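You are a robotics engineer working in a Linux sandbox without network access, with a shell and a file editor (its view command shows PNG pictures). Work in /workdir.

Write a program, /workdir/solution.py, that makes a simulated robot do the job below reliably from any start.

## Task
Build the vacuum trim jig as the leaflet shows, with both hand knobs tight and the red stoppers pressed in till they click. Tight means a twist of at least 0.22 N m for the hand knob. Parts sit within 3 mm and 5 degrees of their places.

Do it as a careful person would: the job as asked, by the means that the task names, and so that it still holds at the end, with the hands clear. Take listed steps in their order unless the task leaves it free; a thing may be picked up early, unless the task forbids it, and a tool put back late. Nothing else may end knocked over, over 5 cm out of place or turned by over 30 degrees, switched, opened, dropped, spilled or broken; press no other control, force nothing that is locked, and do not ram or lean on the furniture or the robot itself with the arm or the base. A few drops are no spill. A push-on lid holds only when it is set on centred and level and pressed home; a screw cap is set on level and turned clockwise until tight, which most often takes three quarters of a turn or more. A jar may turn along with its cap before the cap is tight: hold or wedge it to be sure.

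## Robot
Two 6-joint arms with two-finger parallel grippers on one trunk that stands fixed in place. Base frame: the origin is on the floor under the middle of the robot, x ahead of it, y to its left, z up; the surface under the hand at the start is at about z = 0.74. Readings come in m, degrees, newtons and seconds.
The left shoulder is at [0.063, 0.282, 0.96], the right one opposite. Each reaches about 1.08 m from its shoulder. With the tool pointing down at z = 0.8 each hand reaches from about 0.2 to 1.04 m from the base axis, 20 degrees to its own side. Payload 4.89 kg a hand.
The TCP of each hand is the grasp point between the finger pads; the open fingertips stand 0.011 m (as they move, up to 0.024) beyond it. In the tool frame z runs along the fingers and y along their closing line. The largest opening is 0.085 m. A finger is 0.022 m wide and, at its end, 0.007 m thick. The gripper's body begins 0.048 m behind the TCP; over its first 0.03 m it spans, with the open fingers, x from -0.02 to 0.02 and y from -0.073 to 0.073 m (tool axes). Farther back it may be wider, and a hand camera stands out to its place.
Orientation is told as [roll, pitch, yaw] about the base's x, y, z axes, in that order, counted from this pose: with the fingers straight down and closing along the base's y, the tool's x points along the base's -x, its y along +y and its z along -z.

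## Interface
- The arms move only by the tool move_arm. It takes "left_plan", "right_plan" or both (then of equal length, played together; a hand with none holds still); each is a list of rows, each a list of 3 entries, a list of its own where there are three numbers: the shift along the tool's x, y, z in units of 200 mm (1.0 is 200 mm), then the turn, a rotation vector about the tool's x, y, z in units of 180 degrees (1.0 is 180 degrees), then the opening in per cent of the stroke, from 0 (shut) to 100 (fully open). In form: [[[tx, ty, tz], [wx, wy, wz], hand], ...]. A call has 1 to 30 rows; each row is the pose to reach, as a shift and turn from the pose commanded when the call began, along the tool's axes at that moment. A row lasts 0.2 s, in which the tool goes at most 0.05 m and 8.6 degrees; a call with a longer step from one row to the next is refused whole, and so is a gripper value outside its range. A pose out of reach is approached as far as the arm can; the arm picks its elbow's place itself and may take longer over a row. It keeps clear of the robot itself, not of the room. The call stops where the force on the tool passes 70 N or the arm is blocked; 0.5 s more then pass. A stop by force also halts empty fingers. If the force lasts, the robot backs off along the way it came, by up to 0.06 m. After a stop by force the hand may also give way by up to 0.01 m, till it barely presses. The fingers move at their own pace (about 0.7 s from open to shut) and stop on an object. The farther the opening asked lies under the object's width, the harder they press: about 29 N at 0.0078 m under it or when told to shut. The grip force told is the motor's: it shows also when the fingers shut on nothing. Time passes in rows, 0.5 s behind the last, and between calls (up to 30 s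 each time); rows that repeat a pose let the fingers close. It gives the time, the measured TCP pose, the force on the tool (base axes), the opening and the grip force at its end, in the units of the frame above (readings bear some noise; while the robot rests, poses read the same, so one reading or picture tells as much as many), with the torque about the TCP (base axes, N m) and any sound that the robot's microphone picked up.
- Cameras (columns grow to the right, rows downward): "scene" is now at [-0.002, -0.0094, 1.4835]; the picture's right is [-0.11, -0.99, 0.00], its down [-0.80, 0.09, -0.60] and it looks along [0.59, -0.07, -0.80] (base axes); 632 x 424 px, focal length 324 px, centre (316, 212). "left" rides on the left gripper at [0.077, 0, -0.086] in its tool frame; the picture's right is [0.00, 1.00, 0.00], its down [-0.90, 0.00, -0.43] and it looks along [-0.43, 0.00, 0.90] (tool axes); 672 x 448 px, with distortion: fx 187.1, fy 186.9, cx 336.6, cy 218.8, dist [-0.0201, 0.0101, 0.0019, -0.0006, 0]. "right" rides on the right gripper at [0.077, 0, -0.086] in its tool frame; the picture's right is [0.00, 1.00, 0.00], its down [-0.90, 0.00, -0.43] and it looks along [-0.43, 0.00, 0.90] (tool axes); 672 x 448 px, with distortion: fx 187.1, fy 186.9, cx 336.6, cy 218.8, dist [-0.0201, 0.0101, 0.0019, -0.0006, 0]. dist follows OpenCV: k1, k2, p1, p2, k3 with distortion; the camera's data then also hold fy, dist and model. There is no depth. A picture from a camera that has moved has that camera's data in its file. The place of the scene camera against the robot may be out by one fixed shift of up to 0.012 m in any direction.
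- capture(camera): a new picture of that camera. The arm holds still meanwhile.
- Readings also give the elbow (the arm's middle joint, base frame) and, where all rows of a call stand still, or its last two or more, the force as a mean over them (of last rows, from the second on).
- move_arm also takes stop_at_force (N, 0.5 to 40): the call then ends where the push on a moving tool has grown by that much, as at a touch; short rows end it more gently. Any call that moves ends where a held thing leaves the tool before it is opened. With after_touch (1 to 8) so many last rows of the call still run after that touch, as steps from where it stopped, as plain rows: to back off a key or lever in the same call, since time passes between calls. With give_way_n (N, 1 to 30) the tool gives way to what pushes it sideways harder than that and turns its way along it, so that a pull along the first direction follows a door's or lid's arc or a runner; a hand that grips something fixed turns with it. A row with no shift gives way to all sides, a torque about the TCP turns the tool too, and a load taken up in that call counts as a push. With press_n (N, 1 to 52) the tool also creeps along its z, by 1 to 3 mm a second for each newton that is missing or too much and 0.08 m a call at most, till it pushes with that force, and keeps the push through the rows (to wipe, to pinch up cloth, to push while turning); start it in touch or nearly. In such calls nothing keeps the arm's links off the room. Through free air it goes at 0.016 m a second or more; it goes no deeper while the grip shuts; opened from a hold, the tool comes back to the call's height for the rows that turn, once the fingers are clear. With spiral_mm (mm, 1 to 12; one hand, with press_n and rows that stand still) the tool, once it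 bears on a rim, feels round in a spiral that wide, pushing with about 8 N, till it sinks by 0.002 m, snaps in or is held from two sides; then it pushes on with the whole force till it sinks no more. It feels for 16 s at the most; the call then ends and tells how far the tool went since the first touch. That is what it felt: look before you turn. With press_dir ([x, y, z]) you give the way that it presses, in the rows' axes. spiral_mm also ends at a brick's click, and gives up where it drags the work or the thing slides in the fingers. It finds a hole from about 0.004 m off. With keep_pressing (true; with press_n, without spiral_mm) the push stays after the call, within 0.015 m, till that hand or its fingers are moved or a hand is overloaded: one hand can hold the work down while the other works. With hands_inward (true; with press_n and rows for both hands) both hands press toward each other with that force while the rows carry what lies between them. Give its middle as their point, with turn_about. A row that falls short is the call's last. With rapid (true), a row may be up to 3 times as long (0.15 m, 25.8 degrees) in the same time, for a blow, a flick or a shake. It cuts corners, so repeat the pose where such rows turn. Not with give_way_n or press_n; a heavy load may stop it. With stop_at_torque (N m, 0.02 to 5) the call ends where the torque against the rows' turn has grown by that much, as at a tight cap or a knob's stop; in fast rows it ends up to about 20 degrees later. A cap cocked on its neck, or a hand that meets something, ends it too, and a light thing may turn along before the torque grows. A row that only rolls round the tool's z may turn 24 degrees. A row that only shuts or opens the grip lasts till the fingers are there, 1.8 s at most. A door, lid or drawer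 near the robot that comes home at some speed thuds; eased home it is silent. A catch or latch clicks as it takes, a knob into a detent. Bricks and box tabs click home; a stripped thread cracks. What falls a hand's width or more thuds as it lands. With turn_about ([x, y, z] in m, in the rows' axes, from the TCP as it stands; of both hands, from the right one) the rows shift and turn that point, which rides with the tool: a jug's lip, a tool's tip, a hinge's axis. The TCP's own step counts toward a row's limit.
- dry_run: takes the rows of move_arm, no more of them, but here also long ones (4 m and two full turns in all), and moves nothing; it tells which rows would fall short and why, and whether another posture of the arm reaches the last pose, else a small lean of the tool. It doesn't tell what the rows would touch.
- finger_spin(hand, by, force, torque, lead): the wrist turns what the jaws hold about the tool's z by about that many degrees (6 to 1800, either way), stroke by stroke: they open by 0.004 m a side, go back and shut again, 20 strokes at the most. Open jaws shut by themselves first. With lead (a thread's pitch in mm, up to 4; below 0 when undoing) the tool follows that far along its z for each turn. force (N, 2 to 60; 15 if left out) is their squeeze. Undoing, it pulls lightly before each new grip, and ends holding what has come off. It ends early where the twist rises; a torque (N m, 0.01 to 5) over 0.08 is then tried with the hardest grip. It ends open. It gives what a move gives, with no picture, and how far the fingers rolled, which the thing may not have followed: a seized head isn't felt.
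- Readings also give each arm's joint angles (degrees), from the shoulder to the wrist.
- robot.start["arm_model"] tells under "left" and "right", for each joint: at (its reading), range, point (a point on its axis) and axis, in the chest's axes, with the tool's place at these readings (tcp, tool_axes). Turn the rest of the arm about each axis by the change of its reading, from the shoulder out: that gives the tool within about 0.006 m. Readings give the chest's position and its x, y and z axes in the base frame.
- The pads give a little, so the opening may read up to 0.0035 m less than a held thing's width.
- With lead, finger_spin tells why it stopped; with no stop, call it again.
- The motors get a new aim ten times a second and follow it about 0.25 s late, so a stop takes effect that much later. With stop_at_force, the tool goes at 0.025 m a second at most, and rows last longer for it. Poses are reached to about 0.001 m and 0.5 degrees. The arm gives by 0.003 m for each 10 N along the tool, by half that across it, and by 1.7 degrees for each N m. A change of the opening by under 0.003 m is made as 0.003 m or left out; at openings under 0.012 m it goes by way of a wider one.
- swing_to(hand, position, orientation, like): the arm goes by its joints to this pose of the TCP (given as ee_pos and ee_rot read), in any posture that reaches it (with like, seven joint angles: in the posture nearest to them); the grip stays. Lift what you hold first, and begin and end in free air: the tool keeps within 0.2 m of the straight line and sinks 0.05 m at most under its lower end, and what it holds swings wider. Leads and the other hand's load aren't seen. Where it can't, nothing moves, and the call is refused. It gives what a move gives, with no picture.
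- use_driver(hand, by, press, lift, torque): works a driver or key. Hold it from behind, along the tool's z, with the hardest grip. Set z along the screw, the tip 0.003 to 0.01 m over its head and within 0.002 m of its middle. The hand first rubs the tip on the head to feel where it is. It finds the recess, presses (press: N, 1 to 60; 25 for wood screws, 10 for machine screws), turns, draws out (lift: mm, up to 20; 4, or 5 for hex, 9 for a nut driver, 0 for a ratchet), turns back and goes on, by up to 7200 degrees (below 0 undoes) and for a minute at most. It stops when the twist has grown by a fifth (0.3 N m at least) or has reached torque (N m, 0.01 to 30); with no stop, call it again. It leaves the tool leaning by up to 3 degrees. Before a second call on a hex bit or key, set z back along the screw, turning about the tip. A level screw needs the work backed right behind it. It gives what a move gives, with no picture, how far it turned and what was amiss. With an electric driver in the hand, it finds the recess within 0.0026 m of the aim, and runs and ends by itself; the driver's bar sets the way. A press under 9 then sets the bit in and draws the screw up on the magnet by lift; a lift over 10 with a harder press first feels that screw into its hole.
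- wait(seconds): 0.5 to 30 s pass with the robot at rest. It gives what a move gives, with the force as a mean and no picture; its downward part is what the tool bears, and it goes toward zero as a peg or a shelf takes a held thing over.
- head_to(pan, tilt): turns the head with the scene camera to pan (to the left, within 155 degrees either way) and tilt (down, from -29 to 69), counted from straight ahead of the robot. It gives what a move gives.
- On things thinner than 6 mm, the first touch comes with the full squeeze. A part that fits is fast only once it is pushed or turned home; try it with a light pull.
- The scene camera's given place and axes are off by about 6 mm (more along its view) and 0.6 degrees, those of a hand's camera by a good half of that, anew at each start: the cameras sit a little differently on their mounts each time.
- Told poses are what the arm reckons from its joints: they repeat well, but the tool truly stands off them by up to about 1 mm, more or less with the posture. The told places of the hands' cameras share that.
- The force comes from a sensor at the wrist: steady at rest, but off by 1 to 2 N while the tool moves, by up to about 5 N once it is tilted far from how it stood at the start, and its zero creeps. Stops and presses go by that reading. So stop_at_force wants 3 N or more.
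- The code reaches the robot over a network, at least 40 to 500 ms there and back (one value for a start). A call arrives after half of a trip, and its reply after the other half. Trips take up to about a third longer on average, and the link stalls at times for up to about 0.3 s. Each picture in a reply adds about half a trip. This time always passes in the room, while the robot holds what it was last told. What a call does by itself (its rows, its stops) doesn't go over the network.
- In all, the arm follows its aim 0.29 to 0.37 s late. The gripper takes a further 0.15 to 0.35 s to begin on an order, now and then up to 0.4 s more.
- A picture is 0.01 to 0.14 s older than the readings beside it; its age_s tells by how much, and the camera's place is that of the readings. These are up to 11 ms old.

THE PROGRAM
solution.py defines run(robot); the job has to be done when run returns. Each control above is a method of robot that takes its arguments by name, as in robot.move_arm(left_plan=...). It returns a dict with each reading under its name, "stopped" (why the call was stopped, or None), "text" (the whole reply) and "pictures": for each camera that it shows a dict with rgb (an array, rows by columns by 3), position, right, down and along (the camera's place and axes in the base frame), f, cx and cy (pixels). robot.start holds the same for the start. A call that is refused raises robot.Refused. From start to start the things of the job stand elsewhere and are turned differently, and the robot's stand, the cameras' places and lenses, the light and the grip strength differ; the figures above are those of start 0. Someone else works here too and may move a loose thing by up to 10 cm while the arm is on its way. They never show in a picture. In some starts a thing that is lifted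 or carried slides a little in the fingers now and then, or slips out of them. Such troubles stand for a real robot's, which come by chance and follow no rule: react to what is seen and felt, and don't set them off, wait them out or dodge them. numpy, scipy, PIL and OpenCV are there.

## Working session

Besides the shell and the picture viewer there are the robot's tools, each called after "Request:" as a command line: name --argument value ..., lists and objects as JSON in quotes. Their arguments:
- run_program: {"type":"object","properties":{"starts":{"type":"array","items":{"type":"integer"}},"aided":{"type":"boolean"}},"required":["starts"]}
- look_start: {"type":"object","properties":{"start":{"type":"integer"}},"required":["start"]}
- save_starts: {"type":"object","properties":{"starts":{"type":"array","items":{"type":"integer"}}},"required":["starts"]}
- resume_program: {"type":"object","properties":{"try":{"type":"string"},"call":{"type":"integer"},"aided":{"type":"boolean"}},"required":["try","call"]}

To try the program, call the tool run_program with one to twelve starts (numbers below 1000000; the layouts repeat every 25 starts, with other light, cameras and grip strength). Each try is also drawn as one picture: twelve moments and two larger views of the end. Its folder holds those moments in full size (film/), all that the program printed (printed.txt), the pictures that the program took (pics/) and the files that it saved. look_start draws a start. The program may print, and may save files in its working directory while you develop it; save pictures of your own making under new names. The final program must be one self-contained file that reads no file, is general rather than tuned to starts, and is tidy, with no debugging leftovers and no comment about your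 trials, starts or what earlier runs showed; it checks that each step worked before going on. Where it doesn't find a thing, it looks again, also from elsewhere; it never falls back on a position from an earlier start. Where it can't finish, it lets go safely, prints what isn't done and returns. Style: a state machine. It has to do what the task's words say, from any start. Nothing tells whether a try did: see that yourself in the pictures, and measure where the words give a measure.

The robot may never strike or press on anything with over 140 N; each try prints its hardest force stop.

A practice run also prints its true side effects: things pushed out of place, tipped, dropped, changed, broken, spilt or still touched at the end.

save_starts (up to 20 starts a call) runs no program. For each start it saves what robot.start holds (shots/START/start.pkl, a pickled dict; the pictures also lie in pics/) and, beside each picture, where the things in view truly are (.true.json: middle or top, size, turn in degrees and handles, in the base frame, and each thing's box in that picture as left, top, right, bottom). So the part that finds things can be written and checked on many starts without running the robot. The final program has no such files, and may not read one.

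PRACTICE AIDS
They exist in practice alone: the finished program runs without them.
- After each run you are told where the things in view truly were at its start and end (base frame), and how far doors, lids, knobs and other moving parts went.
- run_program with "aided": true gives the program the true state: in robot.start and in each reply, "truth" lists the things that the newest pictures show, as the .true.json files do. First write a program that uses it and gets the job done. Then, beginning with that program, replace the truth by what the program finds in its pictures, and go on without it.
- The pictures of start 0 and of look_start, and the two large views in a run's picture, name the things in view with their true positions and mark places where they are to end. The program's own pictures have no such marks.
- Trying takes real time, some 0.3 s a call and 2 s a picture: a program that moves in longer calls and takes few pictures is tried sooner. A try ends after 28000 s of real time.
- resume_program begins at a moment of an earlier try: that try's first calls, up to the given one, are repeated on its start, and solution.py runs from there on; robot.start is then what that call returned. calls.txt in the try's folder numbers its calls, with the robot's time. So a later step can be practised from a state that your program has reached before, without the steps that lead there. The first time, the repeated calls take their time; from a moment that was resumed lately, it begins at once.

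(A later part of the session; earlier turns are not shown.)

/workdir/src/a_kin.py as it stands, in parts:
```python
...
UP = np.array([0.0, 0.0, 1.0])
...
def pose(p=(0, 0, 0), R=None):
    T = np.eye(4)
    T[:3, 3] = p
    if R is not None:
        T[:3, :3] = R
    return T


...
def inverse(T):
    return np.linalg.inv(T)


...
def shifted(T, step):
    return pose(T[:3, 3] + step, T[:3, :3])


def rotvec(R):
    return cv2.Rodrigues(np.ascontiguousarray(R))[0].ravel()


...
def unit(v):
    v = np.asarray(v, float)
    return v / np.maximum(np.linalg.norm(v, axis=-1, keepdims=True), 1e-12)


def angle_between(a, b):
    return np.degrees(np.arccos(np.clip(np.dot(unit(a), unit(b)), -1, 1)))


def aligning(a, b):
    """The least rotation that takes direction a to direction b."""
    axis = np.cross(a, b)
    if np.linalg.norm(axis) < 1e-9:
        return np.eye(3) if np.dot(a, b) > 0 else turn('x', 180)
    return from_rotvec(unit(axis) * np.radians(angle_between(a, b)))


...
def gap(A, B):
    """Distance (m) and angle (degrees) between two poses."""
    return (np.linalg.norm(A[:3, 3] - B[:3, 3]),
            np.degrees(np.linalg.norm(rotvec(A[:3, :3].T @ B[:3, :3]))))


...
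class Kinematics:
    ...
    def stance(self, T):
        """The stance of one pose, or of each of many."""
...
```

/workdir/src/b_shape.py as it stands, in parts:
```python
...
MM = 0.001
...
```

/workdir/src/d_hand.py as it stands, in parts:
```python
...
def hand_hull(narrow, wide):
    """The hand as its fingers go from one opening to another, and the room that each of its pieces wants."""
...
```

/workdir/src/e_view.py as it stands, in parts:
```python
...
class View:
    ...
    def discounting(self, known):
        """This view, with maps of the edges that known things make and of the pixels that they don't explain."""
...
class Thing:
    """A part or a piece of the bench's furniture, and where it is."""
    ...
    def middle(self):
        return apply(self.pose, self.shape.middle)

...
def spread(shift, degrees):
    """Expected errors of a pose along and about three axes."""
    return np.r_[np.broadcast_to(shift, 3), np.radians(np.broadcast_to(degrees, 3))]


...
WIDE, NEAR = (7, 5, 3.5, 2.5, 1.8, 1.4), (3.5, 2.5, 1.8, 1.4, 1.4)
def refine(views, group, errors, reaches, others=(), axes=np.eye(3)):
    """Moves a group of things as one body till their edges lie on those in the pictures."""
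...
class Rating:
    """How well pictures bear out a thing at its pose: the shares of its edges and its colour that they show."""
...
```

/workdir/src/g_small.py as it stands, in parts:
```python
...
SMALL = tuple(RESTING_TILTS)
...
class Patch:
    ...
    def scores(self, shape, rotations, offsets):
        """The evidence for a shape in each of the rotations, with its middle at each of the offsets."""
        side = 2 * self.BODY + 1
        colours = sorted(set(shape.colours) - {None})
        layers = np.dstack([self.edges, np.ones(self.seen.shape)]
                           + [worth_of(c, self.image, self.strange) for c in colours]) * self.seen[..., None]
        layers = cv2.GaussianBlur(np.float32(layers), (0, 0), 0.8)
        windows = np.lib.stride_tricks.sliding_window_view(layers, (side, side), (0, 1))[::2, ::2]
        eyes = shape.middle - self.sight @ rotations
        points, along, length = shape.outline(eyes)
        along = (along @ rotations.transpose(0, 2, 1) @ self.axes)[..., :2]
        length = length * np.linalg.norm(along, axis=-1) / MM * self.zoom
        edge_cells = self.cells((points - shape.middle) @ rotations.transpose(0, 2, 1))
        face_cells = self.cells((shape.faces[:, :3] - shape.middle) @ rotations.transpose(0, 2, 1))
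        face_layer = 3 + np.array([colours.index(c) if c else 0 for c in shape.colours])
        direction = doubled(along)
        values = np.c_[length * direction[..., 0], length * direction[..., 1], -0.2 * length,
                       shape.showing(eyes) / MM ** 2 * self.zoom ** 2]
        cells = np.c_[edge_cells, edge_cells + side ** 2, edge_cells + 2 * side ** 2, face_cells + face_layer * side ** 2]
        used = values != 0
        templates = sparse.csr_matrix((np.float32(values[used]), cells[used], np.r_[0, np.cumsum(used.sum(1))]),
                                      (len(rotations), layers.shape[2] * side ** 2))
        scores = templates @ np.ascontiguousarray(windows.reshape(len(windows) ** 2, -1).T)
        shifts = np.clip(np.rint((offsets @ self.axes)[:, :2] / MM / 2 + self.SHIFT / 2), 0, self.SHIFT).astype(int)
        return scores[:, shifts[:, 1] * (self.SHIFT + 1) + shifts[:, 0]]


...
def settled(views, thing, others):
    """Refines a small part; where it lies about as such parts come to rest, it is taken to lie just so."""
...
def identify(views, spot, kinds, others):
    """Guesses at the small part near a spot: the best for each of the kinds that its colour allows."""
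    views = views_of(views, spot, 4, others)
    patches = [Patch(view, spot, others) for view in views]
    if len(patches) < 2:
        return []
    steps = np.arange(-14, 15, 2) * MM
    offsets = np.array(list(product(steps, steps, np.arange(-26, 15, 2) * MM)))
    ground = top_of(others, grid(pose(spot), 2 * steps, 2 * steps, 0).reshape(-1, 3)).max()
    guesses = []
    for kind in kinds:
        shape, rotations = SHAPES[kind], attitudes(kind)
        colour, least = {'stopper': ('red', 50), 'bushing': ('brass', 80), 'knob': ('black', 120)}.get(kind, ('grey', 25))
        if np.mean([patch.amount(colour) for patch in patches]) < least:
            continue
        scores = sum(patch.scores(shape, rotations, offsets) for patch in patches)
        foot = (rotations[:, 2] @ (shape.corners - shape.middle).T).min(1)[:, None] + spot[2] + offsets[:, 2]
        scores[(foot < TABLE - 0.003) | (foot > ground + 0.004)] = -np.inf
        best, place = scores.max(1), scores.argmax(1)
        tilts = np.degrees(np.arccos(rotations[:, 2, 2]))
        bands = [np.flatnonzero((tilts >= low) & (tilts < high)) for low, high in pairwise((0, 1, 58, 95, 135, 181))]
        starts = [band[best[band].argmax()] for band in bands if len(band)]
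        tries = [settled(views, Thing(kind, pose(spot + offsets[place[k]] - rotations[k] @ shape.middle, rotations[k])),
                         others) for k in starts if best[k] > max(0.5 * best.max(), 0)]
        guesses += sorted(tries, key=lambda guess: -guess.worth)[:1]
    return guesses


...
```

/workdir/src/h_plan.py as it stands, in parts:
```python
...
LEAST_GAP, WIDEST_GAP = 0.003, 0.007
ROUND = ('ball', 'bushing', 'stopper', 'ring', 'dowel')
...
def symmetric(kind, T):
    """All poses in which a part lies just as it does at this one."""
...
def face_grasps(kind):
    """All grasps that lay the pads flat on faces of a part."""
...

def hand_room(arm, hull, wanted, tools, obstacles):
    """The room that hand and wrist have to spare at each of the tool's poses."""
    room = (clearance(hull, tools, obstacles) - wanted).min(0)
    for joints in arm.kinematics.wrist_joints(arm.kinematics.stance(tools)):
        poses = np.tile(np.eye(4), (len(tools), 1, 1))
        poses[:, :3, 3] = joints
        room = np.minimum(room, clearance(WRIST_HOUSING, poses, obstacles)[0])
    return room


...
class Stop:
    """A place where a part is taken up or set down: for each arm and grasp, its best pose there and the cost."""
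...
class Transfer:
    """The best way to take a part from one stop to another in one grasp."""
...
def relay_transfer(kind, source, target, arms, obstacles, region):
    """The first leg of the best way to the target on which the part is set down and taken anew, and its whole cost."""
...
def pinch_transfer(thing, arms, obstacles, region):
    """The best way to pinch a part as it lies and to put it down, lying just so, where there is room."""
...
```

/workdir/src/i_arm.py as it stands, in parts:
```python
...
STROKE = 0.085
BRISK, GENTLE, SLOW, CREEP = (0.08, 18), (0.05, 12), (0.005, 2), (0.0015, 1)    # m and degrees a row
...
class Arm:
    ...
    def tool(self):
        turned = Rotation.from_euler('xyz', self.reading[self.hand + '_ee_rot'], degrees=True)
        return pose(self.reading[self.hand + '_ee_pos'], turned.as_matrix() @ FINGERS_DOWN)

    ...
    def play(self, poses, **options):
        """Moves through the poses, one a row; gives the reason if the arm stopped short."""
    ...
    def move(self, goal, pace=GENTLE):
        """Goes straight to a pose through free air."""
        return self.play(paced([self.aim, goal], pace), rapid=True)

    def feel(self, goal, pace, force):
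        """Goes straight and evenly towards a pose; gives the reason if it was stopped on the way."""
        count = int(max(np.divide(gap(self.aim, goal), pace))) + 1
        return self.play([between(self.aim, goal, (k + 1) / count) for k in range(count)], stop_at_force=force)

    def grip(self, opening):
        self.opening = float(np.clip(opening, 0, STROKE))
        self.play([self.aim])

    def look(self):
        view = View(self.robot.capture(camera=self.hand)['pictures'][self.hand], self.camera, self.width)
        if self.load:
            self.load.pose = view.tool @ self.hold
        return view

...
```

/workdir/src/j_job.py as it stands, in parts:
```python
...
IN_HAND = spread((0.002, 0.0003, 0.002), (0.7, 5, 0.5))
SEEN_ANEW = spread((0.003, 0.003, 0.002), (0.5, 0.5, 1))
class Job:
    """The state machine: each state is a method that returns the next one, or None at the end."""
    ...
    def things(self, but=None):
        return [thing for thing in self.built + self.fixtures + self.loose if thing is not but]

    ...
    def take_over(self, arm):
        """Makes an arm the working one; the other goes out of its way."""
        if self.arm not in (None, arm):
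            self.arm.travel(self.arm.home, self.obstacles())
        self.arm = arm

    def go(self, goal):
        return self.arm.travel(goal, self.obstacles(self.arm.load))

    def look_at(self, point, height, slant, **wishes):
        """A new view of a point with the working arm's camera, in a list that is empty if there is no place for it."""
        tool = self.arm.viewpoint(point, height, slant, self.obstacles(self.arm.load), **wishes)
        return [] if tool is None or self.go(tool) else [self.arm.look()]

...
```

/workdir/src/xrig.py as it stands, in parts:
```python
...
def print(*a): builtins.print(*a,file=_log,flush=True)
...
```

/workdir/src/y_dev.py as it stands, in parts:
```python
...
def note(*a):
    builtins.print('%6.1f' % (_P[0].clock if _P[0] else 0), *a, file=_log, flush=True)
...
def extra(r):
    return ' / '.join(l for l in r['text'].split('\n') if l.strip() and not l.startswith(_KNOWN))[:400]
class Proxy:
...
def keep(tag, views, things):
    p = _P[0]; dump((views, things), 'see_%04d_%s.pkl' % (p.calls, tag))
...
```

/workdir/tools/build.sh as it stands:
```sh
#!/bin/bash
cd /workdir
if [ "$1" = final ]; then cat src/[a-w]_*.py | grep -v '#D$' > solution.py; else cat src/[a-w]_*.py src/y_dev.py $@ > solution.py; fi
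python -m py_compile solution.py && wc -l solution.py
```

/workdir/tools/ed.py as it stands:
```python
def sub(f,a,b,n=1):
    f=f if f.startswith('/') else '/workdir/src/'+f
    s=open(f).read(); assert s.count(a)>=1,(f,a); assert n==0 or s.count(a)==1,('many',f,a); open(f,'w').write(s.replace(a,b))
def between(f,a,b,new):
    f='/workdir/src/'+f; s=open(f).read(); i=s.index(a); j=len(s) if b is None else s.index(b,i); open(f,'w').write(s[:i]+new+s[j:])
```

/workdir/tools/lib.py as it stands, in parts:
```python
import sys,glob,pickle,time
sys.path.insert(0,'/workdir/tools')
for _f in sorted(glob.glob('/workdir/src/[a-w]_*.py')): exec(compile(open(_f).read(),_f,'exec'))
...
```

```bash
cd /workdir; grep -v 'play\|route' runs/012_start20/log.txt | cut -c1-170; grep 'play' runs/012_start20/log.txt | tail -12 | cut -c1-250; grep route runs/012_start20/log.txt | awk '{print $5}' | tr '\n' ' '; grep '==\|mount' runs/012_start11/log.txt; grep -c found runs/012_start11/log.txt
```

```text
   0.0 == find_base call 0 real 0 cpu 0 mem 105 
   5.7 == calibrate_cameras call 3 real 7 cpu 4 mem 177 
  25.0 mount [0.97 3.24 2.04] base [503.16 150.52 740.  ] -89.96600217584995 0.8530910358714574
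  85.0 mount [-1.8  -1.09 -0.83] base [503.03 151.32 740.  ] -89.82283299397395 0.8549562766565056
 100.8 == sort_out call 66 real 84 cpu 8 mem 202 
 100.8 found long wall [-224.35   17.62   31.5 ] tilt 0
 100.8 found long wall [-291.76  -12.49   31.5 ] tilt 0
 100.8 found nest [477.98  -3.52  14.  ] tilt 0
 100.8 found gasket [-405.77  -39.45   16.  ] tilt 0
 100.8 found crown [ 248.11 -181.19   11.  ] tilt 0
 100.8 found hose wall [ 247.45 -101.25   27.5 ] tilt 0
 100.8 found plain wall [ 337.61 -169.99   27.5 ] tilt 0
 100.8 found baffle [287.6   78.55  27.5 ] tilt 0
 100.8 found bushing [ 201.19 -238.65   12.18] tilt 0
 100.8 found ring [-295.12 -209.02    5.01] tilt 0
 100.8 found bushing [307.67 -47.79  12.19] tilt 0
 100.8 found ring [-186.15 -177.89    4.96] tilt 0
 100.8 found knob [227.8  -56.73   9.83] tilt 102
 100.8 found knob [  28.05 -196.12   33.71] tilt 0
 100.8 found stopper [  27.95 -237.14   10.56] tilt 0
 100.8 found stopper [  84.2  -197.04   17.92] tilt 0
 100.8 found ball [ -99.   -236.08   20.12] tilt 0
 100.8 found dowel [  59.73 -240.02   16.92] tilt 0
 100.8 found dowel [-172.4  -226.22   16.94] tilt 0
 100.8 found ball [-243.08 -149.22   20.06] tilt 0
 100.8 == choose call 66 real 125 cpu 48 mem 817 
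 134.0 start aim [ 0. -0.  0.] [0. 0. 0.] tool [ 0.12  0.93 -0.2 ] [-0.1 -0.2  0.2]
 135.2 still aim [ 0. -0.  0.] [0. 0. 0.] tool [-0.19  0.96 -0.3 ] [-0.1 -0.1  0.2]
 136.4 still aim [ 0. -0.  0.] [0. 0. 0.] tool [-0.19  0.96 -0.2 ] [-0.1 -0.1  0.2]
 137.6 still aim [ 0. -0.  0.] [0. 0. 0.] tool [-0.22  1.06 -0.2 ] [-0.1 -0.1  0.2]
 138.8 x 0.1 aim [ 0.1 -0.   0. ] [0. 0. 0.] tool [-0.1   0.99 -0.2 ] [-0.1 -0.1  0.2]
 140.0 x 0.1 aim [ 0.2 -0.   0. ] [0. 0. 0.] tool [-0.19  0.96 -0.2 ] [-0.1 -0.1  0.2]
 141.2 x 0.1 aim [ 0.3 -0.   0. ] [0. 0. 0.] tool [-0.22  1.06 -0.2 ] [-0.1 -0.1  0.2]
 142.4 x 0.3 aim [ 0.6 -0.   0. ] [0. 0. 0.] tool [ 0.79  0.27 -0.1 ] [-0.1 -0.1  0.2]
 143.6 x 0.3 aim [ 0.9 -0.   0. ] [0. 0. 0.] tool [0.53 0.52 0.  ] [-0.1 -0.1  0.2]
 144.8 x -0.3 aim [ 0.6 -0.   0. ] [0. 0. 0.] tool [0.53 0.52 0.  ] [-0.1 -0.1  0.2]
 146.0 x -0.3 aim [ 0.3 -0.   0. ] [0. 0. 0.] tool [0.53 0.52 0.  ] [-0.1 -0.1  0.2]
 147.2 x 1.0 aim [ 1.3 -0.   0. ] [0. 0. 0.] tool [0.53 0.52 0.  ] [-0.1 -0.1  0.2]
 148.3 x -1.0 aim [ 0.3 -0.   0. ] [0. 0. 0.] tool [0.53 0.52 0.  ] [-0.1 -0.1  0.2]
 149.6 x 3.0 aim [ 3.3 -0.   0. ] [0. 0. 0.] tool [3.37 0.67 0.  ] [-0.1 -0.1  0.2]
 150.7 x -3.0 aim [ 0.3 -0.   0. ] [0. 0. 0.] tool [0.29 0.66 0.  ] [-0.1 -0.1  0.2]
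 151.9 spin 0.1 aim [ 0.3 -0.   0. ] [0.  0.  0.1] tool [ 0.41  0.59 -0.1 ] [-0.1 -0.1  0.2]
 153.1 spin 0.1 aim [ 0.3 -0.   0. ] [0.  0.  0.2] tool [ 0.41  0.59 -0.1 ] [-0.1 -0.1  0.2]
 154.3 spin 0.3 aim [ 0.3 -0.   0. ] [0.  0.  0.5] tool [ 0.41  0.59 -0.1 ] [-0.1 -0.1  0.7]
 155.5 spin -0.3 aim [ 0.3 -0.   0. ] [0.  0.  0.2] tool [ 0.41  0.59 -0.1 ] [-0.1 -0.1  0.2]
 156.7 spin 1.0 aim [ 0.3 -0.   0. ] [0.  0.  1.2] tool [ 0.41  0.59 -0.1 ] [-0.1 -0.1  1.2]
 157.9 spin -1.0 aim [ 0.3 -0.   0. ] [0.  0.  0.2] tool [ 0.41  0.59 -0.1 ] [-0.1 -0.1  0.2]
 160.3 feel aim [ 0.3 -0.  10. ] [0.  0.  0.2] tool [ 0.45  0.4  10.3 ] [-0.1 -0.1  0.2]
 162.7 feel aim [ 0.3 -0.  20. ] [0.  0.  0.2] tool [ 0.28  0.25 20.1 ] [-0.1 -0.1  0.2]
 165.1 feel aim [ 0.3 -0.  30. ] [0.  0.  0.2] tool [ 0.34  0.88 29.8 ] [-0.1 -0.1  0.2]
 166.3 back aim [ 0. -0.  0.] [0. 0. 0.] tool [0.48 0.71 0.  ] [-0.2 -0.1  0.2]
 168.1 grip 0.030 -> 0.0300 aim [ 0. -0.  0.] [0. 0. 0.] tool [0.48 0.71 0.1 ] [-0.1 -0.1  0.2]
 169.7 grip 0.020 -> 0.0200 aim [ 0. -0.  0.] [0. 0. 0.] tool [0.48 0.71 0.1 ] [-0.1 -0.1  0.2]
 171.1 grip 0.016 -> 0.0160 aim [ 0. -0.  0.] [0. 0. 0.] tool [0.48 0.71 0.1 ] [-0.1 -0.1  0.2]
 172.7 grip 0.000 -> 0.0000 aim [ 0. -0.  0.] [0. 0. 0.] tool [0.48 0.71 0.1 ] [-0.1 -0.1  0.2]
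 174.2 grip 0.012 -> 0.0120 aim [ 0. -0.  0.] [0. 0. 0.] tool [0.48 0.71 0.1 ] [-0.1 -0.1  0.2]
 176.2 grip 0.085 -> 0.0852 aim [ 0. -0.  0.] [0. 0. 0.] tool [0.48 0.71 0.1 ] [-0.1 -0.1  0.2]
 176.2 see [-0.   -0.24  0.18] [-0.03  0.13 -0.03]
 176.2 see [ 0.1  -0.25  0.17] [-0.03  0.13 -0.03]
 176.2 see [-0.01 -0.25  0.17] [-0.03  0.13 -0.03]
 156.7    play r 1 {} off [0.55 0.24 0.1 ] F [ 0.3  1.1 -0.5] w 85.2  right joints allow a turn about the tool's z of: [60.0, -290.0]
 157.9    play r 1 {} off [0.55 0.24 0.1 ] F [ 0.   1.  -0.1] w 85.2  right joints allow a turn about the tool's z of: [60.0, -290.0]
 160.3    play r 7 {'stop_at_force': 4} off [ 0.35  0.24 -0.3 ] F [-0.1  1.1  0.4] w 85.2  right joints allow a turn about the tool's z of: [60.0, -290.0]
 162.7    play r 7 {'stop_at_force': 4} off [ 0.25  0.04 -0.1 ] F [0.1 0.7 0.4] w 85.2  right joints allow a turn about the tool's z of: [60.0, -290.0]
 165.1    play r 7 {'stop_at_force': 4} off [0.85 0.24 0.2 ] F [-0.4  0.7 -0.1] w 85.2  right joints allow a turn about the tool's z of: [60.0, -290.0]
 166.3    play r 1 {'rapid': True} off [0.58 0.63 0.  ] F [-0.2  1.  -0.1] w 85.2  right joints allow a turn about the tool's z of: [60.0, -290.0]
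 168.1    play r 1 {} off [ 0.58  0.63 -0.1 ] F [-0.1  1.  -0.2] w 30.0  right joints allow a turn about the tool's z of: [60.0, -290.0]
 169.7    play r 1 {} off [ 0.58  0.63 -0.1 ] F [ 0.   1.  -0.3] w 20.0  right joints allow a turn about the tool's z of: [60.0, -290.0]
 171.1    play r 1 {} off [ 0.58  0.63 -0.1 ] F [ 0.   0.9 -0.3] w 16.0  right joints allow a turn about the tool's z of: [60.0, -290.0]
 172.7    play r 1 {} off [ 0.58  0.63 -0.1 ] F [-0.1  0.9 -0.2] w 0.0  right joints allow a turn about the tool's z of: [60.0, -290.0]
 174.2    play r 1 {} off [ 0.58  0.63 -0.1 ] F [-0.2  0.8 -0.3] w 12.0  right joints allow a turn about the tool's z of: [60.0, -290.0]
 176.2    play r 1 {} off [ 0.58  0.63 -0.1 ] F [-0.1  1.1 -0.2] w 85.2  right joints allow a turn about the tool's z of: [60.0, -290.0]
7.0 7.0 7.0 7.0 7.0 7.0 7.0 7.0 7.0 7.0 7.0 7.0 7.0 7.0 7.0 7.0 7.0 7.0 7.0 7.0 7.0 7.0 7.0 7.0 7.0 7.0 7.0 7.0 7.0 7.0 7.0 7.0 7.0 7.0 7.0    0.0 == find_base call 0 real 0 cpu 0 mem 105 
   5.4 == calibrate_cameras call 3 real 7 cpu 4 mem 177 
  24.2 mount [-1.67  0.43 -3.26] base [602.01 149.65 740.  ] -89.95566588876123 0.8534354938115921
  85.2 mount [ 0.58 -0.89 -0.77] base [602.04 149.74 740.  ] -90.04431339214867 0.8189682915687758
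 100.4 == sort_out call 66 real 86 cpu 9 mem 202 
 100.4 == choose call 66 real 122 cpu 44 mem 817 
19
```

```bash
cd /workdir; cat > src/x4.py <<'E'
def choose(self):
    arm=self.arm; K=arm.kinematics; self.go(K.tool(np.array([10,0.75,1.0,0,0,0.]))); S0=K.stance(arm.aim); S=S0.copy()
    def rep(tag):
        e=K.stance(arm.tool)-S0; a=S-S0; note(tag,'aim pan %.3f r %.1f z %.1f'%(a[0],a[1]*1e3,a[2]*1e3),'| is pan %.3f r %.1f z %.1f'%(e[0],e[1]*1e3,e[2]*1e3),e[3:],arm.reading[arm.hand+'_joint angles'])
    rep('start')
    for d in [0.025]*10+[-0.025]*10+[0.15,-0.15,0.3,-0.3,0.6,-0.6,-0.6,0.6,2,-2]:
        S[0]+=d; arm.play([K.tool(S)]); rep('pan %.3f'%d)
    for d in [0.3]*8+[-0.3]*8+[2,-2,5,-5,-5,5]:
        S[1]+=d*MM; arm.play([K.tool(S)]); rep('r %.1f'%d)
    for d in [0.3]*6+[-0.3]*6+[2,-2,5,-5,-5,5]:
        S[2]+=d*MM; arm.play([K.tool(S)]); rep('z %.1f'%d)
Job.choose=choose
E
tools/build.sh src/x4.py; sed -i "s/if l.strip() and not l.startswith(_KNOWN))/if l.strip() and not l.startswith(_KNOWN) and 'joints allow' not in l)/" src/y_dev.py
```

```text
1822 solution.py
```

Request:
resume_program --try "012_start20" --call 66

```text
start 20: the program ran to its end; ended at 101 s after 0 calls; force stops 0; side effects: none; picture: runs/013_start20/film.png
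truly, at the start (base frame, m): jig base middle [0.503, 0.15, 0.797], turned -90.0 degrees; long wall middle [0.49, 0.442, 0.771], turned 3.0 degrees; long wall middle [0.52, 0.375, 0.771], turned -4.0 degrees; plain end wall middle [0.333, -0.188, 0.767], turned 107.0 degrees; holed baffle middle [0.582, -0.138, 0.767], turned 68.0 degrees; hose end wall middle [0.402, -0.098, 0.767], turned 178.0 degrees; fiber gasket middle [0.463, 0.556, 0.756], turned 5.0 degrees; resin nest middle [0.499, -0.329, 0.754], turned 169.0 degrees; crown block middle [0.322, -0.098, 0.751], turned -82.0 degrees; dowel pin middle [0.263, 0.09, 0.757], turned 152.0 degrees; spacer ring middle [0.294, 0.445, 0.745], turned 26.0 degrees; tooling ball middle [0.267, 0.249, 0.76], turned -90.0 degrees; flanged bushing middle [0.264, -0.051, 0.752], turned 170.0 degrees; dowel pin middle [0.277, 0.322, 0.757], turned -113.0 degrees; spacer ring middle [0.325, 0.336, 0.745], turned -86.0 degrees; tooling ball middle [0.354, 0.393, 0.76], turned -143.0 degrees
truly, at the end (base frame, m): jig base middle [0.503, 0.15, 0.797], turned -90.0 degrees; long wall middle [0.49, 0.442, 0.771], turned 3.0 degrees; long wall middle [0.52, 0.375, 0.771], turned -4.0 degrees; plain end wall middle [0.333, -0.188, 0.767], turned 107.0 degrees; holed baffle middle [0.582, -0.138, 0.767], turned 68.0 degrees; hose end wall middle [0.402, -0.098, 0.767], turned 178.0 degrees; fiber gasket middle [0.463, 0.556, 0.756], turned 5.0 degrees; resin nest middle [0.499, -0.329, 0.754], turned 169.0 degrees; crown block middle [0.322, -0.098, 0.751], turned -82.0 degrees; dowel pin middle [0.263, 0.09, 0.757], turned 152.0 degrees; tooling ball middle [0.267, 0.249, 0.76], turned -90.0 degrees; flanged bushing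 middle [0.264, -0.051, 0.752], turned 170.0 degrees; dowel pin middle [0.277, 0.322, 0.757], turned -113.0 degrees; spacer ring middle [0.325, 0.336, 0.745], turned -86.0 degrees; tooling ball middle [0.354, 0.393, 0.76], turned -143.0 degrees; flanged bushing middle [0.455, -0.159, 0.752], turned 166.0 degrees
Traceback (most recent call last):
  File "solution.py", line 1802, in run
    f = sorted(glob.glob('/workdir/runs/*_start%s/state_*_%.1f.pkl' % (start, p.clock)))[-1]
        ~~~~~~~~~~~~~~~~~~~~~~~~~~~~~~~~~~~~~~~~~~~~~~~~~~~~~~~~~~~~~~~~~~~~~~~~~~~~~~~~^^^^
IndexError: list index out of range
```

```bash
cd /workdir; ls runs/012_start20 runs/013_start20; sed -n '64,68p' runs/012_start20/calls.txt; cat runs/013_start20/calls.txt | tail -3; python - <<'E'
import sys; sys.path.insert(0,'/workdir/tools')
from ed import *
sub('y_dev.py',"""f = sorted(glob.glob('/workdir/runs/*_start%s/state_*_%.1f.pkl' % (start, p.clock)))[-1]""","""note('resume', os.getcwd(), p.clock); f = min(sorted(glob.glob('/workdir/runs/*_start%s/state_*.pkl' % start))[::-1], key=lambda f: abs(float(f[:-4].split('_')[-1]) - p.clock))""")
E
tools/build.sh src/x4.py
```

```text
runs/012_start20:
calls.txt
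film
film.png
log.txt
pics
printed.txt
see_0066_survey.pkl
solution.py
state_0066_100.8.pkl

runs/013_start20:
calls.txt
film
film.png
log.txt
pics
printed.txt
solution.py
64 98.8 s capture
65 100.8 s move_arm
66 101.1 s capture
67 134.0 s move_arm
68 135.2 s move_arm
64 98.8 s capture
65 100.8 s move_arm
66 101.1 s capture
1822 solution.py
```

Request:
resume_program --try "012_start20" --call 66

```text
start 20: the program ran to its end; ended at 189 s after 71 calls; force stops 0; side effects: none; picture: runs/014_start20/film.png
truly, at the start (base frame, m): jig base middle [0.503, 0.15, 0.797], turned -90.0 degrees; long wall middle [0.49, 0.442, 0.771], turned 3.0 degrees; long wall middle [0.52, 0.375, 0.771], turned -4.0 degrees; plain end wall middle [0.333, -0.188, 0.767], turned 107.0 degrees; holed baffle middle [0.582, -0.138, 0.767], turned 68.0 degrees; hose end wall middle [0.402, -0.098, 0.767], turned 178.0 degrees; fiber gasket middle [0.463, 0.556, 0.756], turned 5.0 degrees; resin nest middle [0.499, -0.329, 0.754], turned 169.0 degrees; crown block middle [0.322, -0.098, 0.751], turned -82.0 degrees; dowel pin middle [0.263, 0.09, 0.757], turned 152.0 degrees; spacer ring middle [0.294, 0.445, 0.745], turned 26.0 degrees; tooling ball middle [0.267, 0.249, 0.76], turned -90.0 degrees; flanged bushing middle [0.264, -0.051, 0.752], turned 170.0 degrees; dowel pin middle [0.277, 0.322, 0.757], turned -113.0 degrees; spacer ring middle [0.325, 0.336, 0.745], turned -86.0 degrees; tooling ball middle [0.354, 0.393, 0.76], turned -143.0 degrees
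truly, at the end (base frame, m): jig base middle [0.503, 0.15, 0.797], turned -90.0 degrees; long wall middle [0.49, 0.442, 0.771], turned 3.0 degrees; long wall middle [0.52, 0.375, 0.771], turned -4.0 degrees; plain end wall middle [0.333, -0.188, 0.767], turned 107.0 degrees; holed baffle middle [0.582, -0.138, 0.767], turned 68.0 degrees; hose end wall middle [0.402, -0.098, 0.767], turned 178.0 degrees; fiber gasket middle [0.463, 0.556, 0.756], turned 5.0 degrees; resin nest middle [0.499, -0.329, 0.754], turned 169.0 degrees; crown block middle [0.322, -0.098, 0.751], turned -82.0 degrees; dowel pin middle [0.263, 0.09, 0.757], turned 152.0 degrees; spacer ring middle [0.294, 0.445, 0.745], turned 26.0 degrees; tooling ball middle [0.267, 0.249, 0.76], turned -90.0 degrees; flanged bushing middle [0.264, -0.051, 0.752], turned 170.0 degrees; dowel pin middle [0.277, 0.322, 0.757], turned -113.0 degrees; spacer ring middle [0.325, 0.336, 0.745], turned -86.0 degrees; tooling ball middle [0.354, 0.393, 0.76], turned -143.0 degrees
```

```bash
cd /workdir; grep -v 'play\|route' runs/014_start20/log.txt | cut -c8-150 | sed 's/\[-*[0-9.]*, .*//' ; head -4 runs/014_start20/calls.txt | tail -1; wc -l runs/014_start20/calls.txt
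```

```text
resume /workdir/runs/014_start20 101.1
resumed /workdir/runs/012_start20/state_0066_100.8.pkl
== choose call 66 real 0 cpu 1 mem 105 
start aim pan 0.000 r 0.0 z 0.0 | is pan 0.034 r 0.6 z -0.1 [ 0.1  -0.1  -0.13] 
pan 0.025 aim pan 0.025 r 0.0 z 0.0 | is pan -0.006 r 0.4 z -0.1 [ 0.1   0.   -0.19] 
pan 0.025 aim pan 0.050 r 0.0 z 0.0 | is pan -0.006 r 0.4 z -0.1 [ 0.1   0.   -0.19] 
pan 0.025 aim pan 0.075 r 0.0 z 0.0 | is pan 0.094 r 0.8 z 0.0 [ 0.1  -0.1  -0.29] 
pan 0.025 aim pan 0.100 r 0.0 z 0.0 | is pan 0.101 r 0.9 z 0.0 [ 0.1 -0.1 -0.3] 
pan 0.025 aim pan 0.125 r 0.0 z 0.0 | is pan 0.101 r 0.9 z 0.0 [ 0.1 -0.1 -0.3] 
pan 0.025 aim pan 0.150 r 0.0 z 0.0 | is pan 0.171 r -0.1 z 0.0 [ 0.1  -0.1   0.03] 
pan 0.025 aim pan 0.175 r 0.0 z 0.0 | is pan 0.146 r -0.0 z 0.0 [ 0.1  -0.1   0.15] 
pan 0.025 aim pan 0.200 r 0.0 z 0.0 | is pan 0.146 r -0.0 z 0.1 [ 0.1  -0.1   0.15] 
pan 0.025 aim pan 0.225 r 0.0 z 0.0 | is pan 0.223 r 0.2 z 0.0 [ 0.1  -0.1   0.08] 
pan 0.025 aim pan 0.250 r 0.0 z 0.0 | is pan 0.223 r 0.2 z 0.0 [ 0.1  -0.1   0.08] 
pan -0.025 aim pan 0.225 r 0.0 z 0.0 | is pan 0.223 r 0.2 z 0.0 [ 0.1  -0.1   0.08] 
pan -0.025 aim pan 0.200 r 0.0 z 0.0 | is pan 0.223 r 0.2 z 0.0 [ 0.1  -0.1   0.08] 
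pan -0.025 aim pan 0.175 r 0.0 z 0.0 | is pan 0.120 r 0.0 z -0.2 [ 0.1  -0.    0.18] 
pan -0.025 aim pan 0.150 r 0.0 z 0.0 | is pan 0.160 r 0.1 z -0.1 [ 0.1  -0.1   0.14] 
pan -0.025 aim pan 0.125 r 0.0 z 0.0 | is pan 0.160 r 0.1 z -0.1 [ 0.1  -0.1   0.14] 
pan -0.025 aim pan 0.100 r 0.0 z 0.0 | is pan 0.160 r 0.1 z -0.1 [ 0.1  -0.1   0.14] 
pan -0.025 aim pan 0.075 r 0.0 z 0.0 | is pan 0.051 r -0.2 z 0.0 [ 0.1  -0.    0.25] 
pan -0.025 aim pan 0.050 r 0.0 z 0.0 | is pan 0.092 r -0.2 z 0.0 [ 0.1  -0.1   0.21] 
pan -0.025 aim pan 0.025 r 0.0 z 0.0 | is pan 0.077 r 0.9 z 0.3 [ 0.1  -0.1  -0.28] 
pan -0.025 aim pan 0.000 r 0.0 z 0.0 | is pan -0.040 r 0.6 z 0.0 [ 0.1   0.   -0.16] 
pan 0.150 aim pan 0.150 r 0.0 z 0.0 | is pan 0.143 r 0.1 z 0.2 [ 0.1  -0.1  -0.34] 
pan -0.150 aim pan 0.000 r 0.0 z 0.0 | is pan -0.039 r 0.5 z 0.1 [ 0.1   0.   -0.16] 
pan 0.300 aim pan 0.300 r 0.0 z 0.0 | is pan 0.327 r 0.2 z 0.5 [ 0.1  -0.1  -0.03] 
pan -0.300 aim pan 0.000 r 0.0 z 0.0 | is pan -0.028 r 0.2 z 0.1 [ 0.1   0.   -0.17] 
pan 0.600 aim pan 0.600 r 0.0 z 0.0 | is pan 0.638 r 0.4 z 0.3 [ 0.1  -0.1  -0.34] 
pan -0.600 aim pan 0.000 r 0.0 z 0.0 | is pan -0.043 r 0.2 z 0.3 [ 0.1   0.   -0.16] 
pan -0.600 aim pan -0.600 r 0.0 z 0.0 | is pan -0.657 r 0.1 z 0.6 [ 0.1   0.   -0.04] 
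pan 0.600 aim pan 0.000 r 0.0 z 0.0 | is pan -0.014 r -0.1 z 0.5 [ 0.1  -0.1  -0.19] 
pan 2.000 aim pan 2.000 r 0.0 z 0.0 | is pan 1.989 r 0.2 z 0.6 [ 0.   -0.1  -0.09] 
pan -2.000 aim pan 0.000 r 0.0 z 0.0 | is pan -0.053 r 0.3 z -0.1 [ 0.1   0.   -0.05] 
r 0.3 aim pan 0.000 r 0.3 z 0.0 | is pan -0.053 r 0.3 z -0.1 [ 0.    0.   -0.05] 
r 0.3 aim pan 0.000 r 0.6 z 0.0 | is pan -0.053 r 0.3 z -0.1 [ 0.    0.   -0.05] 
r 0.3 aim pan 0.000 r 0.9 z 0.0 | is pan -0.022 r 1.6 z -0.3 [ 0.1   0.   -0.08] 
r 0.3 aim pan 0.000 r 1.2 z 0.0 | is pan -0.022 r 1.6 z -0.3 [ 0.    0.   -0.08] 
r 0.3 aim pan 0.000 r 1.5 z 0.0 | is pan -0.022 r 1.6 z -0.3 [ 0.    0.   -0.08] 
r 0.3 aim pan 0.000 r 1.8 z 0.0 | is pan -0.041 r 2.4 z -0.1 [ 0.1   0.   -0.06] 
r 0.3 aim pan 0.000 r 2.1 z 0.0 | is pan -0.043 r 2.5 z -0.1 [ 0.    0.   -0.06] 
r 0.3 aim pan 0.000 r 2.4 z 0.0 | is pan -0.043 r 2.5 z -0.1 [ 0.    0.   -0.06] 
r -0.3 aim pan 0.000 r 2.1 z 0.0 | is pan -0.043 r 2.5 z -0.1 [ 0.    0.   -0.06] 
r -0.3 aim pan 0.000 r 1.8 z 0.0 | is pan -0.043 r 2.5 z -0.1 [ 0.    0.   -0.06] 
r -0.3 aim pan 0.000 r 1.5 z 0.0 | is pan -0.043 r 2.5 z -0.1 [ 0.    0.   -0.06] 
r -0.3 aim pan 0.000 r 1.2 z 0.0 | is pan -0.051 r 1.4 z 0.1 [ 0.    0.   -0.05] 
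r -0.3 aim pan 0.000 r 0.9 z 0.0 | is pan -0.051 r 1.4 z 0.1 [ 0.    0.   -0.05] 
r -0.3 aim pan 0.000 r 0.6 z 0.0 | is pan -0.051 r 1.4 z 0.0 [ 0.    0.   -0.05] 
r -0.3 aim pan 0.000 r 0.3 z 0.0 | is pan -0.046 r 0.5 z -0.1 [ 0.    0.   -0.05] 
r -0.3 aim pan 0.000 r 0.0 z 0.0 | is pan -0.045 r 0.4 z -0.1 [ 0.    0.   -0.05] 
r 2.0 aim pan 0.000 r 2.0 z 0.0 | is pan -0.037 r 2.1 z 0.1 [ 0.1   0.   -0.06] 
r -2.0 aim pan 0.000 r 0.0 z 0.0 | is pan -0.048 r 0.6 z -0.1 [ 0.    0.   -0.05] 
r 5.0 aim pan 0.000 r 5.0 z 0.0 | is pan -0.061 r 5.6 z 0.2 [ 0.1   0.   -0.04] 
r -5.0 aim pan 0.000 r 0.0 z 0.0 | is pan -0.005 r 0.5 z -0.3 [ 0.   -0.1  -0.09] 
r -5.0 aim pan 0.000 r -5.0 z 0.0 | is pan -0.013 r -4.7 z -0.1 [ 0.   -0.1  -0.09] 
r 5.0 aim pan 0.000 r 0.0 z 0.0 | is pan -0.045 r 0.4 z -0.1 [ 0.1   0.   -0.05] 
z 0.3 aim pan 0.000 r 0.0 z 0.3 | is pan -0.045 r 0.4 z -0.1 [ 0.    0.   -0.05] 
z 0.3 aim pan 0.000 r 0.0 z 0.6 | is pan -0.051 r 0.2 z 0.8 [ 0.    0.   -0.05] 
z 0.3 aim pan 0.000 r 0.0 z 0.9 | is pan -0.051 r 0.2 z 0.8 [ 0.    0.   -0.05] 
z 0.3 aim pan 0.000 r 0.0 z 1.2 | is pan -0.051 r 0.2 z 0.8 [ 0.    0.   -0.05] 
z 0.3 aim pan 0.000 r 0.0 z 1.5 | is pan -0.051 r 0.2 z 2.0 [ 0.1   0.   -0.05] 
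z 0.3 aim pan 0.000 r 0.0 z 1.8 | is pan -0.051 r 0.2 z 2.0 [ 0.    0.   -0.05] 
z -0.3 aim pan 0.000 r 0.0 z 1.5 | is pan -0.051 r 0.2 z 2.0 [ 0.    0.   -0.05] 
z -0.3 aim pan 0.000 r 0.0 z 1.2 | is pan -0.045 r 0.4 z 0.9 [ 0.    0.   -0.05] 
z -0.3 aim pan 0.000 r 0.0 z 0.9 | is pan -0.044 r 0.3 z 1.2 [ 0.    0.   -0.06] 
z -0.3 aim pan 0.000 r 0.0 z 0.6 | is pan -0.044 r 0.3 z 1.1 [ 0.    0.   -0.06] 
z -0.3 aim pan 0.000 r 0.0 z 0.3 | is pan -0.044 r 0.3 z 0.5 [ 0.    0.   -0.06] 
z -0.3 aim pan 0.000 r 0.0 z 0.0 | is pan -0.045 r 0.4 z 0.5 [ 0.    0.   -0.05] 
z 2.0 aim pan 0.000 r 0.0 z 2.0 | is pan -0.053 r 0.3 z 1.5 [ 0.1   0.   -0.05] 
z -2.0 aim pan 0.000 r 0.0 z 0.0 | is pan -0.063 r 0.5 z 0.3 [ 0.    0.   -0.04] 
z 5.0 aim pan 0.000 r 0.0 z 5.0 | is pan -0.059 r 0.2 z 5.0 [ 0.    0.   -0.04] 
z -5.0 aim pan 0.000 r 0.0 z -0.0 | is pan -0.050 r 0.1 z 0.3 [ 0.    0.   -0.05] 
z -5.0 aim pan 0.000 r 0.0 z -5.0 | is pan -0.044 r 0.3 z -4.7 [ 0.    0.   -0.06] 
z 5.0 aim pan 0.000 r 0.0 z -0.0 | is pan -0.036 r 0.3 z 0.4 [ 0.    0.   -0.06] 
4 13.0 s move_arm
137 runs/014_start20/calls.txt
```

```bash
cd /workdir; python - <<'E'
import sys; sys.path.insert(0,'/workdir/tools')
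from ed import *
sub('g_small.py','''        scores = sum(patch.scores(shape, rotations, offsets) for patch in patches)
''','''        scores = np.concatenate([sum(patch.scores(shape, rotations[k:k + 420], offsets) for patch in patches)
                                 for k in range(0, len(rotations), 420)])
''')
sub('g_small.py','''        windows = np.lib.stride_tricks.sliding_window_view(layers, (side, side), (0, 1))[::2, ::2]
''','''        windows = np.lib.stride_tricks.sliding_window_view(layers, (side, side), (0, 1))[::2, ::2]
''')
between('j_job.py','    def choose(self):',None,'''    # ---- states: one part after another

    def choose(self):
        if not self.open_seats:
            return None
        self.step = self.open_seats[0][0]
        mine = [thing for thing in self.loose if thing.kind == self.step.kind]
        if not mine:
            return self.give_up(f'no {self.step.kind} was found')
        self.part = mine[0]
        return self.inspect if self.part.kind in SMALL else self.plan

    def inspect(self):
        part, views = self.part, []
        self.take_over(min(self.arms, key=lambda arm: abs(np.linalg.norm((part.middle - arm.kinematics.shoulder)[:2]) - 0.55)))
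        for _ in range(2 if part.pose[2, 2] > 0.999 else 3):
            views += self.look_at(part.middle, part.middle[2] + 0.06, 20, earlier=views)
        others = self.things(part)
        guess = settled([view.discounting(others) for view in views], Thing(part.kind, part.pose.copy()), others)
        note('inspect', part.kind, 'moved %.1f %.1f' % (gap(part.pose, guess.thing.pose)[0] * 1e3, angle_between(part.pose[:3, 2], guess.thing.pose[:3, 2])), 'worth %.0f edges %.2f colour %.2f' % (guess.worth, guess.rating.edges, guess.rating.colour))  #D
        part.pose = guess.thing.pose
        return self.plan

    def plan(self):
        part, step, obstacles = self.part, self.step, self.obstacles(self.part)
        drops = np.arange(0.004 * (part.kind == 'gasket'), step.drop + 1e-4, 0.003)
        ends = [(seat, drop, T) for mine, seat in self.open_seats if mine is step for drop in drops
                for T in symmetric(part.kind, shifted(self.base.pose @ seat, drop * UP)) if T[2, 2] > 0]
        source = Stop(face_grasps(part.kind), symmetric(part.kind, part.pose), 0, self.arms, obstacles)
        target = Stop(face_grasps(part.kind), np.array([end[2] for end in ends]), [150 * end[1] for end in ends],
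                      self.arms, obstacles)
        self.transfer = Transfer(source, target)
        self.seat_taken, self.drop, _ = ends[self.transfer.choice]
        cost, region = self.transfer.cost, self.region(0.42, -0.225, 0.2)
        if cost > 7:
            leg, whole = relay_transfer(part.kind, source, target, self.arms, obstacles, region)
            if whole < cost:
                self.transfer, self.seat_taken, cost = leg, None, whole
        if cost > 14 and part.kind in SMALL:
            leg = pinch_transfer(part, self.arms, obstacles, region)
            if leg and leg.cost + 10 < cost:
                self.transfer, self.seat_taken, cost = leg, None, leg.cost
        way = self.transfer
        note('plan', part.kind, way.arm.hand, 'cost %.1f' % cost, 'tilts %.0f %.0f' % tuple(angle_between((T @ way.grasp)[:3, 2], -UP) for T in (way.start, way.end)), 'w', way.grasps.width, 'seat', None if self.seat_taken is None else self.seat_taken[:3, 3] * 1e3, 'drop', self.drop)  #D
        if not np.isfinite(cost):
            return self.give_up(f'the hand finds no way to take the {part.kind}')
        part.pose = way.start
        return self.fetch

    def widest_opening(self, tool, width):
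        """The widest opening round a part that keeps the fingers clear of its neighbours."""
        for space in np.arange(WIDEST_GAP, LEAST_GAP, -0.001):
            if hand_room(self.arm, *hand_hull(width, width + 2 * space), tool[None], self.obstacles(self.part))[0] > 0.002:
                return width + 2 * space
        return width + 2 * LEAST_GAP

    def fetch(self):
        part, way, arm = self.part, self.transfer, self.transfer.arm
        self.take_over(arm)
        arm.opening = STROKE
        self.go(backed_off(part.pose @ way.grasp, 0.045))
        view, before = arm.look(), part.pose
        refine([view], [part], spread((0.003, 0.003, 1e-5), (0.001, 0.001, 3)), NEAR, self.things(part))
        rating = Rating([view], part, self.things(part))
        note('fetch', part.kind, 'moved %.1f %.1f' % (gap(before, part.pose)[0] * 1e3, gap(before, part.pose)[1]), 'edges %.2f colour %.2f' % (rating.edges, rating.colour))  #D
        keep('fetch', [view], self.things())  #D
        tool = part.pose @ way.grasp
        arm.grip(self.widest_opening(tool, way.grasps.width))
        arm.move(backed_off(tool, 0.03))
        if arm.feel(tool, SLOW, 6):
            return self.give_up('blocked')
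        arm.grip(0)
        note('gripped %.1f for %.1f' % (arm.width * 1e3, way.grasps.width * 1e3), arm.reading[arm.hand + '_grip_force'])  #D
        if not -0.004 < arm.width - way.grasps.width < 0.002:
            return self.give_up('missed')
        arm.load, arm.hold = part, pose((inverse(arm.tool) @ tool)[:3, 3] * (1, 0, 1)) @ inverse(way.grasp)
        arm.move(shifted(arm.aim, 0.03 * UP))
        self.check_hold(arm.look())
        return self.set_aside if self.seat_taken is None else self.seat

    def check_hold(self, view):
        arm, part = self.arm, self.part
        refine([view], [part], IN_HAND, NEAR, self.things(part), view.tool[:3, :3])
        rating = Rating([view], part, self.things(part))
        note('hold', (inverse(view.tool) @ part.pose - arm.hold)[:3, 3] * 1e3, np.degrees(rotvec((inverse(view.tool) @ part.pose)[:3, :3] @ arm.hold[:3, :3].T)), 'edges %.2f colour %.2f' % (rating.edges, rating.colour))  #D
        arm.hold = inverse(view.tool) @ part.pose
        keep('hold', [view], self.things())  #D

    def tool_for(self, goal, height):
        """The tool's pose that holds the part at a height over a goal, with the least turn from how it is held."""
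        arm, T = self.arm, self.arm.aim @ self.arm.hold
        R = aligning(T[:3, 2], goal[:3, 2]) @ T[:3, :3] if self.part.kind in ROUND + ('knob',) else \\
            min(symmetric(self.part.kind, goal), key=lambda S: gap(S, T)[1])[:3, :3]
        return pose(goal[:3, 3] + height * goal[:3, 2], R) @ inverse(arm.hold)

    def sight_seat(self, view):
        """The seat's pose as this view shows it, which takes in the arm's own error here."""
        group = [Thing(thing.kind, thing.pose) for thing in self.built]
        refine([view], group, SEEN_ANEW, NEAR, self.fixtures + self.loose)
        seen, goal = group[0].pose, group[0].pose @ self.seat_taken
        D = inverse(self.base.pose) @ seen; note('base seen', D[:3, 3] * 1e3, np.degrees(rotvec(D[:3, :3])))  #D
        hosts = [thing for thing in group if thing.kind in self.step.hosts]
        if hosts:
            goal = np.mean([thing.pose[:3, 3] for thing in hosts], 0)
            goal = seen @ self.seat_taken
        return goal

    def seat(self):
        arm, part, step = self.arm, self.part, self.step
        self.go(shifted(self.transfer.end, (step.entry - self.drop + 0.012) * UP) @ inverse(arm.hold))
        view = arm.look()
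        self.check_hold(view)
        goal = self.sight_seat(view)
        arm.move(self.tool_for(goal, step.entry + 0.003))
        rep = lambda tag: note(tag, 'part off', (inverse(goal) @ part.pose)[:3, 3] * 1e3, np.degrees(rotvec((inverse(goal) @ part.pose)[:3, :3])), 'F', arm.force, 'T', arm.torque)  #D
        rep('over')  #D
        stopped = arm.feel(self.tool_for(goal, max(step.entry - 0.005, self.drop)), CREEP, 4)
        rep('entered')  #D
        if stopped:
            arm.play([arm.aim] * 2, press_n=8, spiral_mm=3, press_dir=(-arm.aim[2, :3]).tolist())
            rep('spiral')  #D
        arm.feel(self.tool_for(goal, self.drop - 0.001), (0.003, 1), 5)
        rep('home')  #D
        return self.release

    def release(self):
        arm, part = self.arm, self.part
        arm.grip(self.widest_opening(arm.tool, self.transfer.grasps.width))
        arm.load = None
        arm.move(backed_off(arm.aim, 0.045))
        arm.grip(STROKE)
        view = arm.look()
        if self.seat_taken is not None:
            goal = self.sight_seat(view)
            part.pose = self.tool_for(goal, 0) @ arm.hold
            refine([view], [part], spread(0.002, 1), NEAR, self.things(part))
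            rating = Rating([view], part, self.things(part))
            note('SEATED', part.kind, (inverse(goal) @ part.pose)[:3, 3] * 1e3, np.degrees(rotvec((inverse(goal) @ part.pose)[:3, :3])), 'edges %.2f colour %.2f' % (rating.edges, rating.colour))  #D
            keep('seated', [view], self.things())  #D
            part.pose = self.tool_for(self.base.pose @ self.seat_taken, 0) @ arm.hold
            self.loose.remove(part)
            self.built.append(part)
            self.open_seats = [entry for entry in self.open_seats if entry[1] is not self.seat_taken]
        return self.choose

    def set_aside(self):
        arm = self.arm
        tool = self.transfer.end @ inverse(arm.hold)
        self.go(shifted(tool, 0.02 * UP))
        arm.feel(shifted(tool, -0.001 * UP), (0.003, 1), 4)
        return self.release

    def give_up(self, why):
        print('Not done:', why)
''')
sub('h_plan.py','''def hand_room(''','''def backed_off(tool, distance):
    """The tool drawn back as nearly straight up as the planes of its pads allow."""
    return shifted(tool, distance * unit(UP - tool[2, 1] * tool[:3, 1]))


def hand_room(''')
E
cat > src/x5.py <<'E'
_choose=Job.choose
def choose(self):
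    if self.open_seats and self.open_seats[0][0].kind==STOP_AT: return None
    return _choose(self)
Job.choose=choose
STOP_AT='knob'
E
tools/build.sh src/x5.py
```

```text
1971 solution.py
```

Request:
resume_program --try "012_start20" --call 66

```text
start 20: the program ran to its end; ended at 120 s after 10 calls; force stops 0; side effects: none; picture: runs/015_start20/film.png
truly, at the start (base frame, m): jig base middle [0.503, 0.15, 0.797], turned -90.0 degrees; long wall middle [0.49, 0.442, 0.771], turned 3.0 degrees; long wall middle [0.52, 0.375, 0.771], turned -4.0 degrees; plain end wall middle [0.333, -0.188, 0.767], turned 107.0 degrees; holed baffle middle [0.582, -0.138, 0.767], turned 68.0 degrees; hose end wall middle [0.402, -0.098, 0.767], turned 178.0 degrees; fiber gasket middle [0.463, 0.556, 0.756], turned 5.0 degrees; resin nest middle [0.499, -0.329, 0.754], turned 169.0 degrees; crown block middle [0.322, -0.098, 0.751], turned -82.0 degrees; dowel pin middle [0.263, 0.09, 0.757], turned 152.0 degrees; spacer ring middle [0.294, 0.445, 0.745], turned 26.0 degrees; tooling ball middle [0.267, 0.249, 0.76], turned -90.0 degrees; flanged bushing middle [0.264, -0.051, 0.752], turned 170.0 degrees; dowel pin middle [0.277, 0.322, 0.757], turned -113.0 degrees; spacer ring middle [0.325, 0.336, 0.745], turned -86.0 degrees; tooling ball middle [0.354, 0.393, 0.76], turned -143.0 degrees
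truly, at the end (base frame, m): jig base middle [0.503, 0.15, 0.797], turned -90.0 degrees; long wall middle [0.49, 0.442, 0.771], turned 3.0 degrees; long wall middle [0.52, 0.375, 0.771], turned -4.0 degrees; plain end wall middle [0.333, -0.188, 0.767], turned 107.0 degrees; hose end wall middle [0.402, -0.098, 0.767], turned 178.0 degrees; fiber gasket middle [0.463, 0.556, 0.756], turned 5.0 degrees; resin nest middle [0.499, -0.329, 0.754], turned 169.0 degrees; crown block middle [0.322, -0.098, 0.751], turned -82.0 degrees; dowel pin middle [0.263, 0.09, 0.757], turned 152.0 degrees; spacer ring middle [0.294, 0.445, 0.745], turned 26.0 degrees; tooling ball middle [0.267, 0.249, 0.76], turned -90.0 degrees; flanged bushing middle [0.264, -0.051, 0.752], turned 170.0 degrees; dowel pin middle [0.277, 0.322, 0.757], turned -113.0 degrees; spacer ring middle [0.325, 0.336, 0.745], turned -86.0 degrees; tooling ball middle [0.354, 0.393, 0.76], turned -143.0 degrees; flanged bushing middle [0.455, -0.159, 0.752], turned 166.0 degrees
Not done: missed
```

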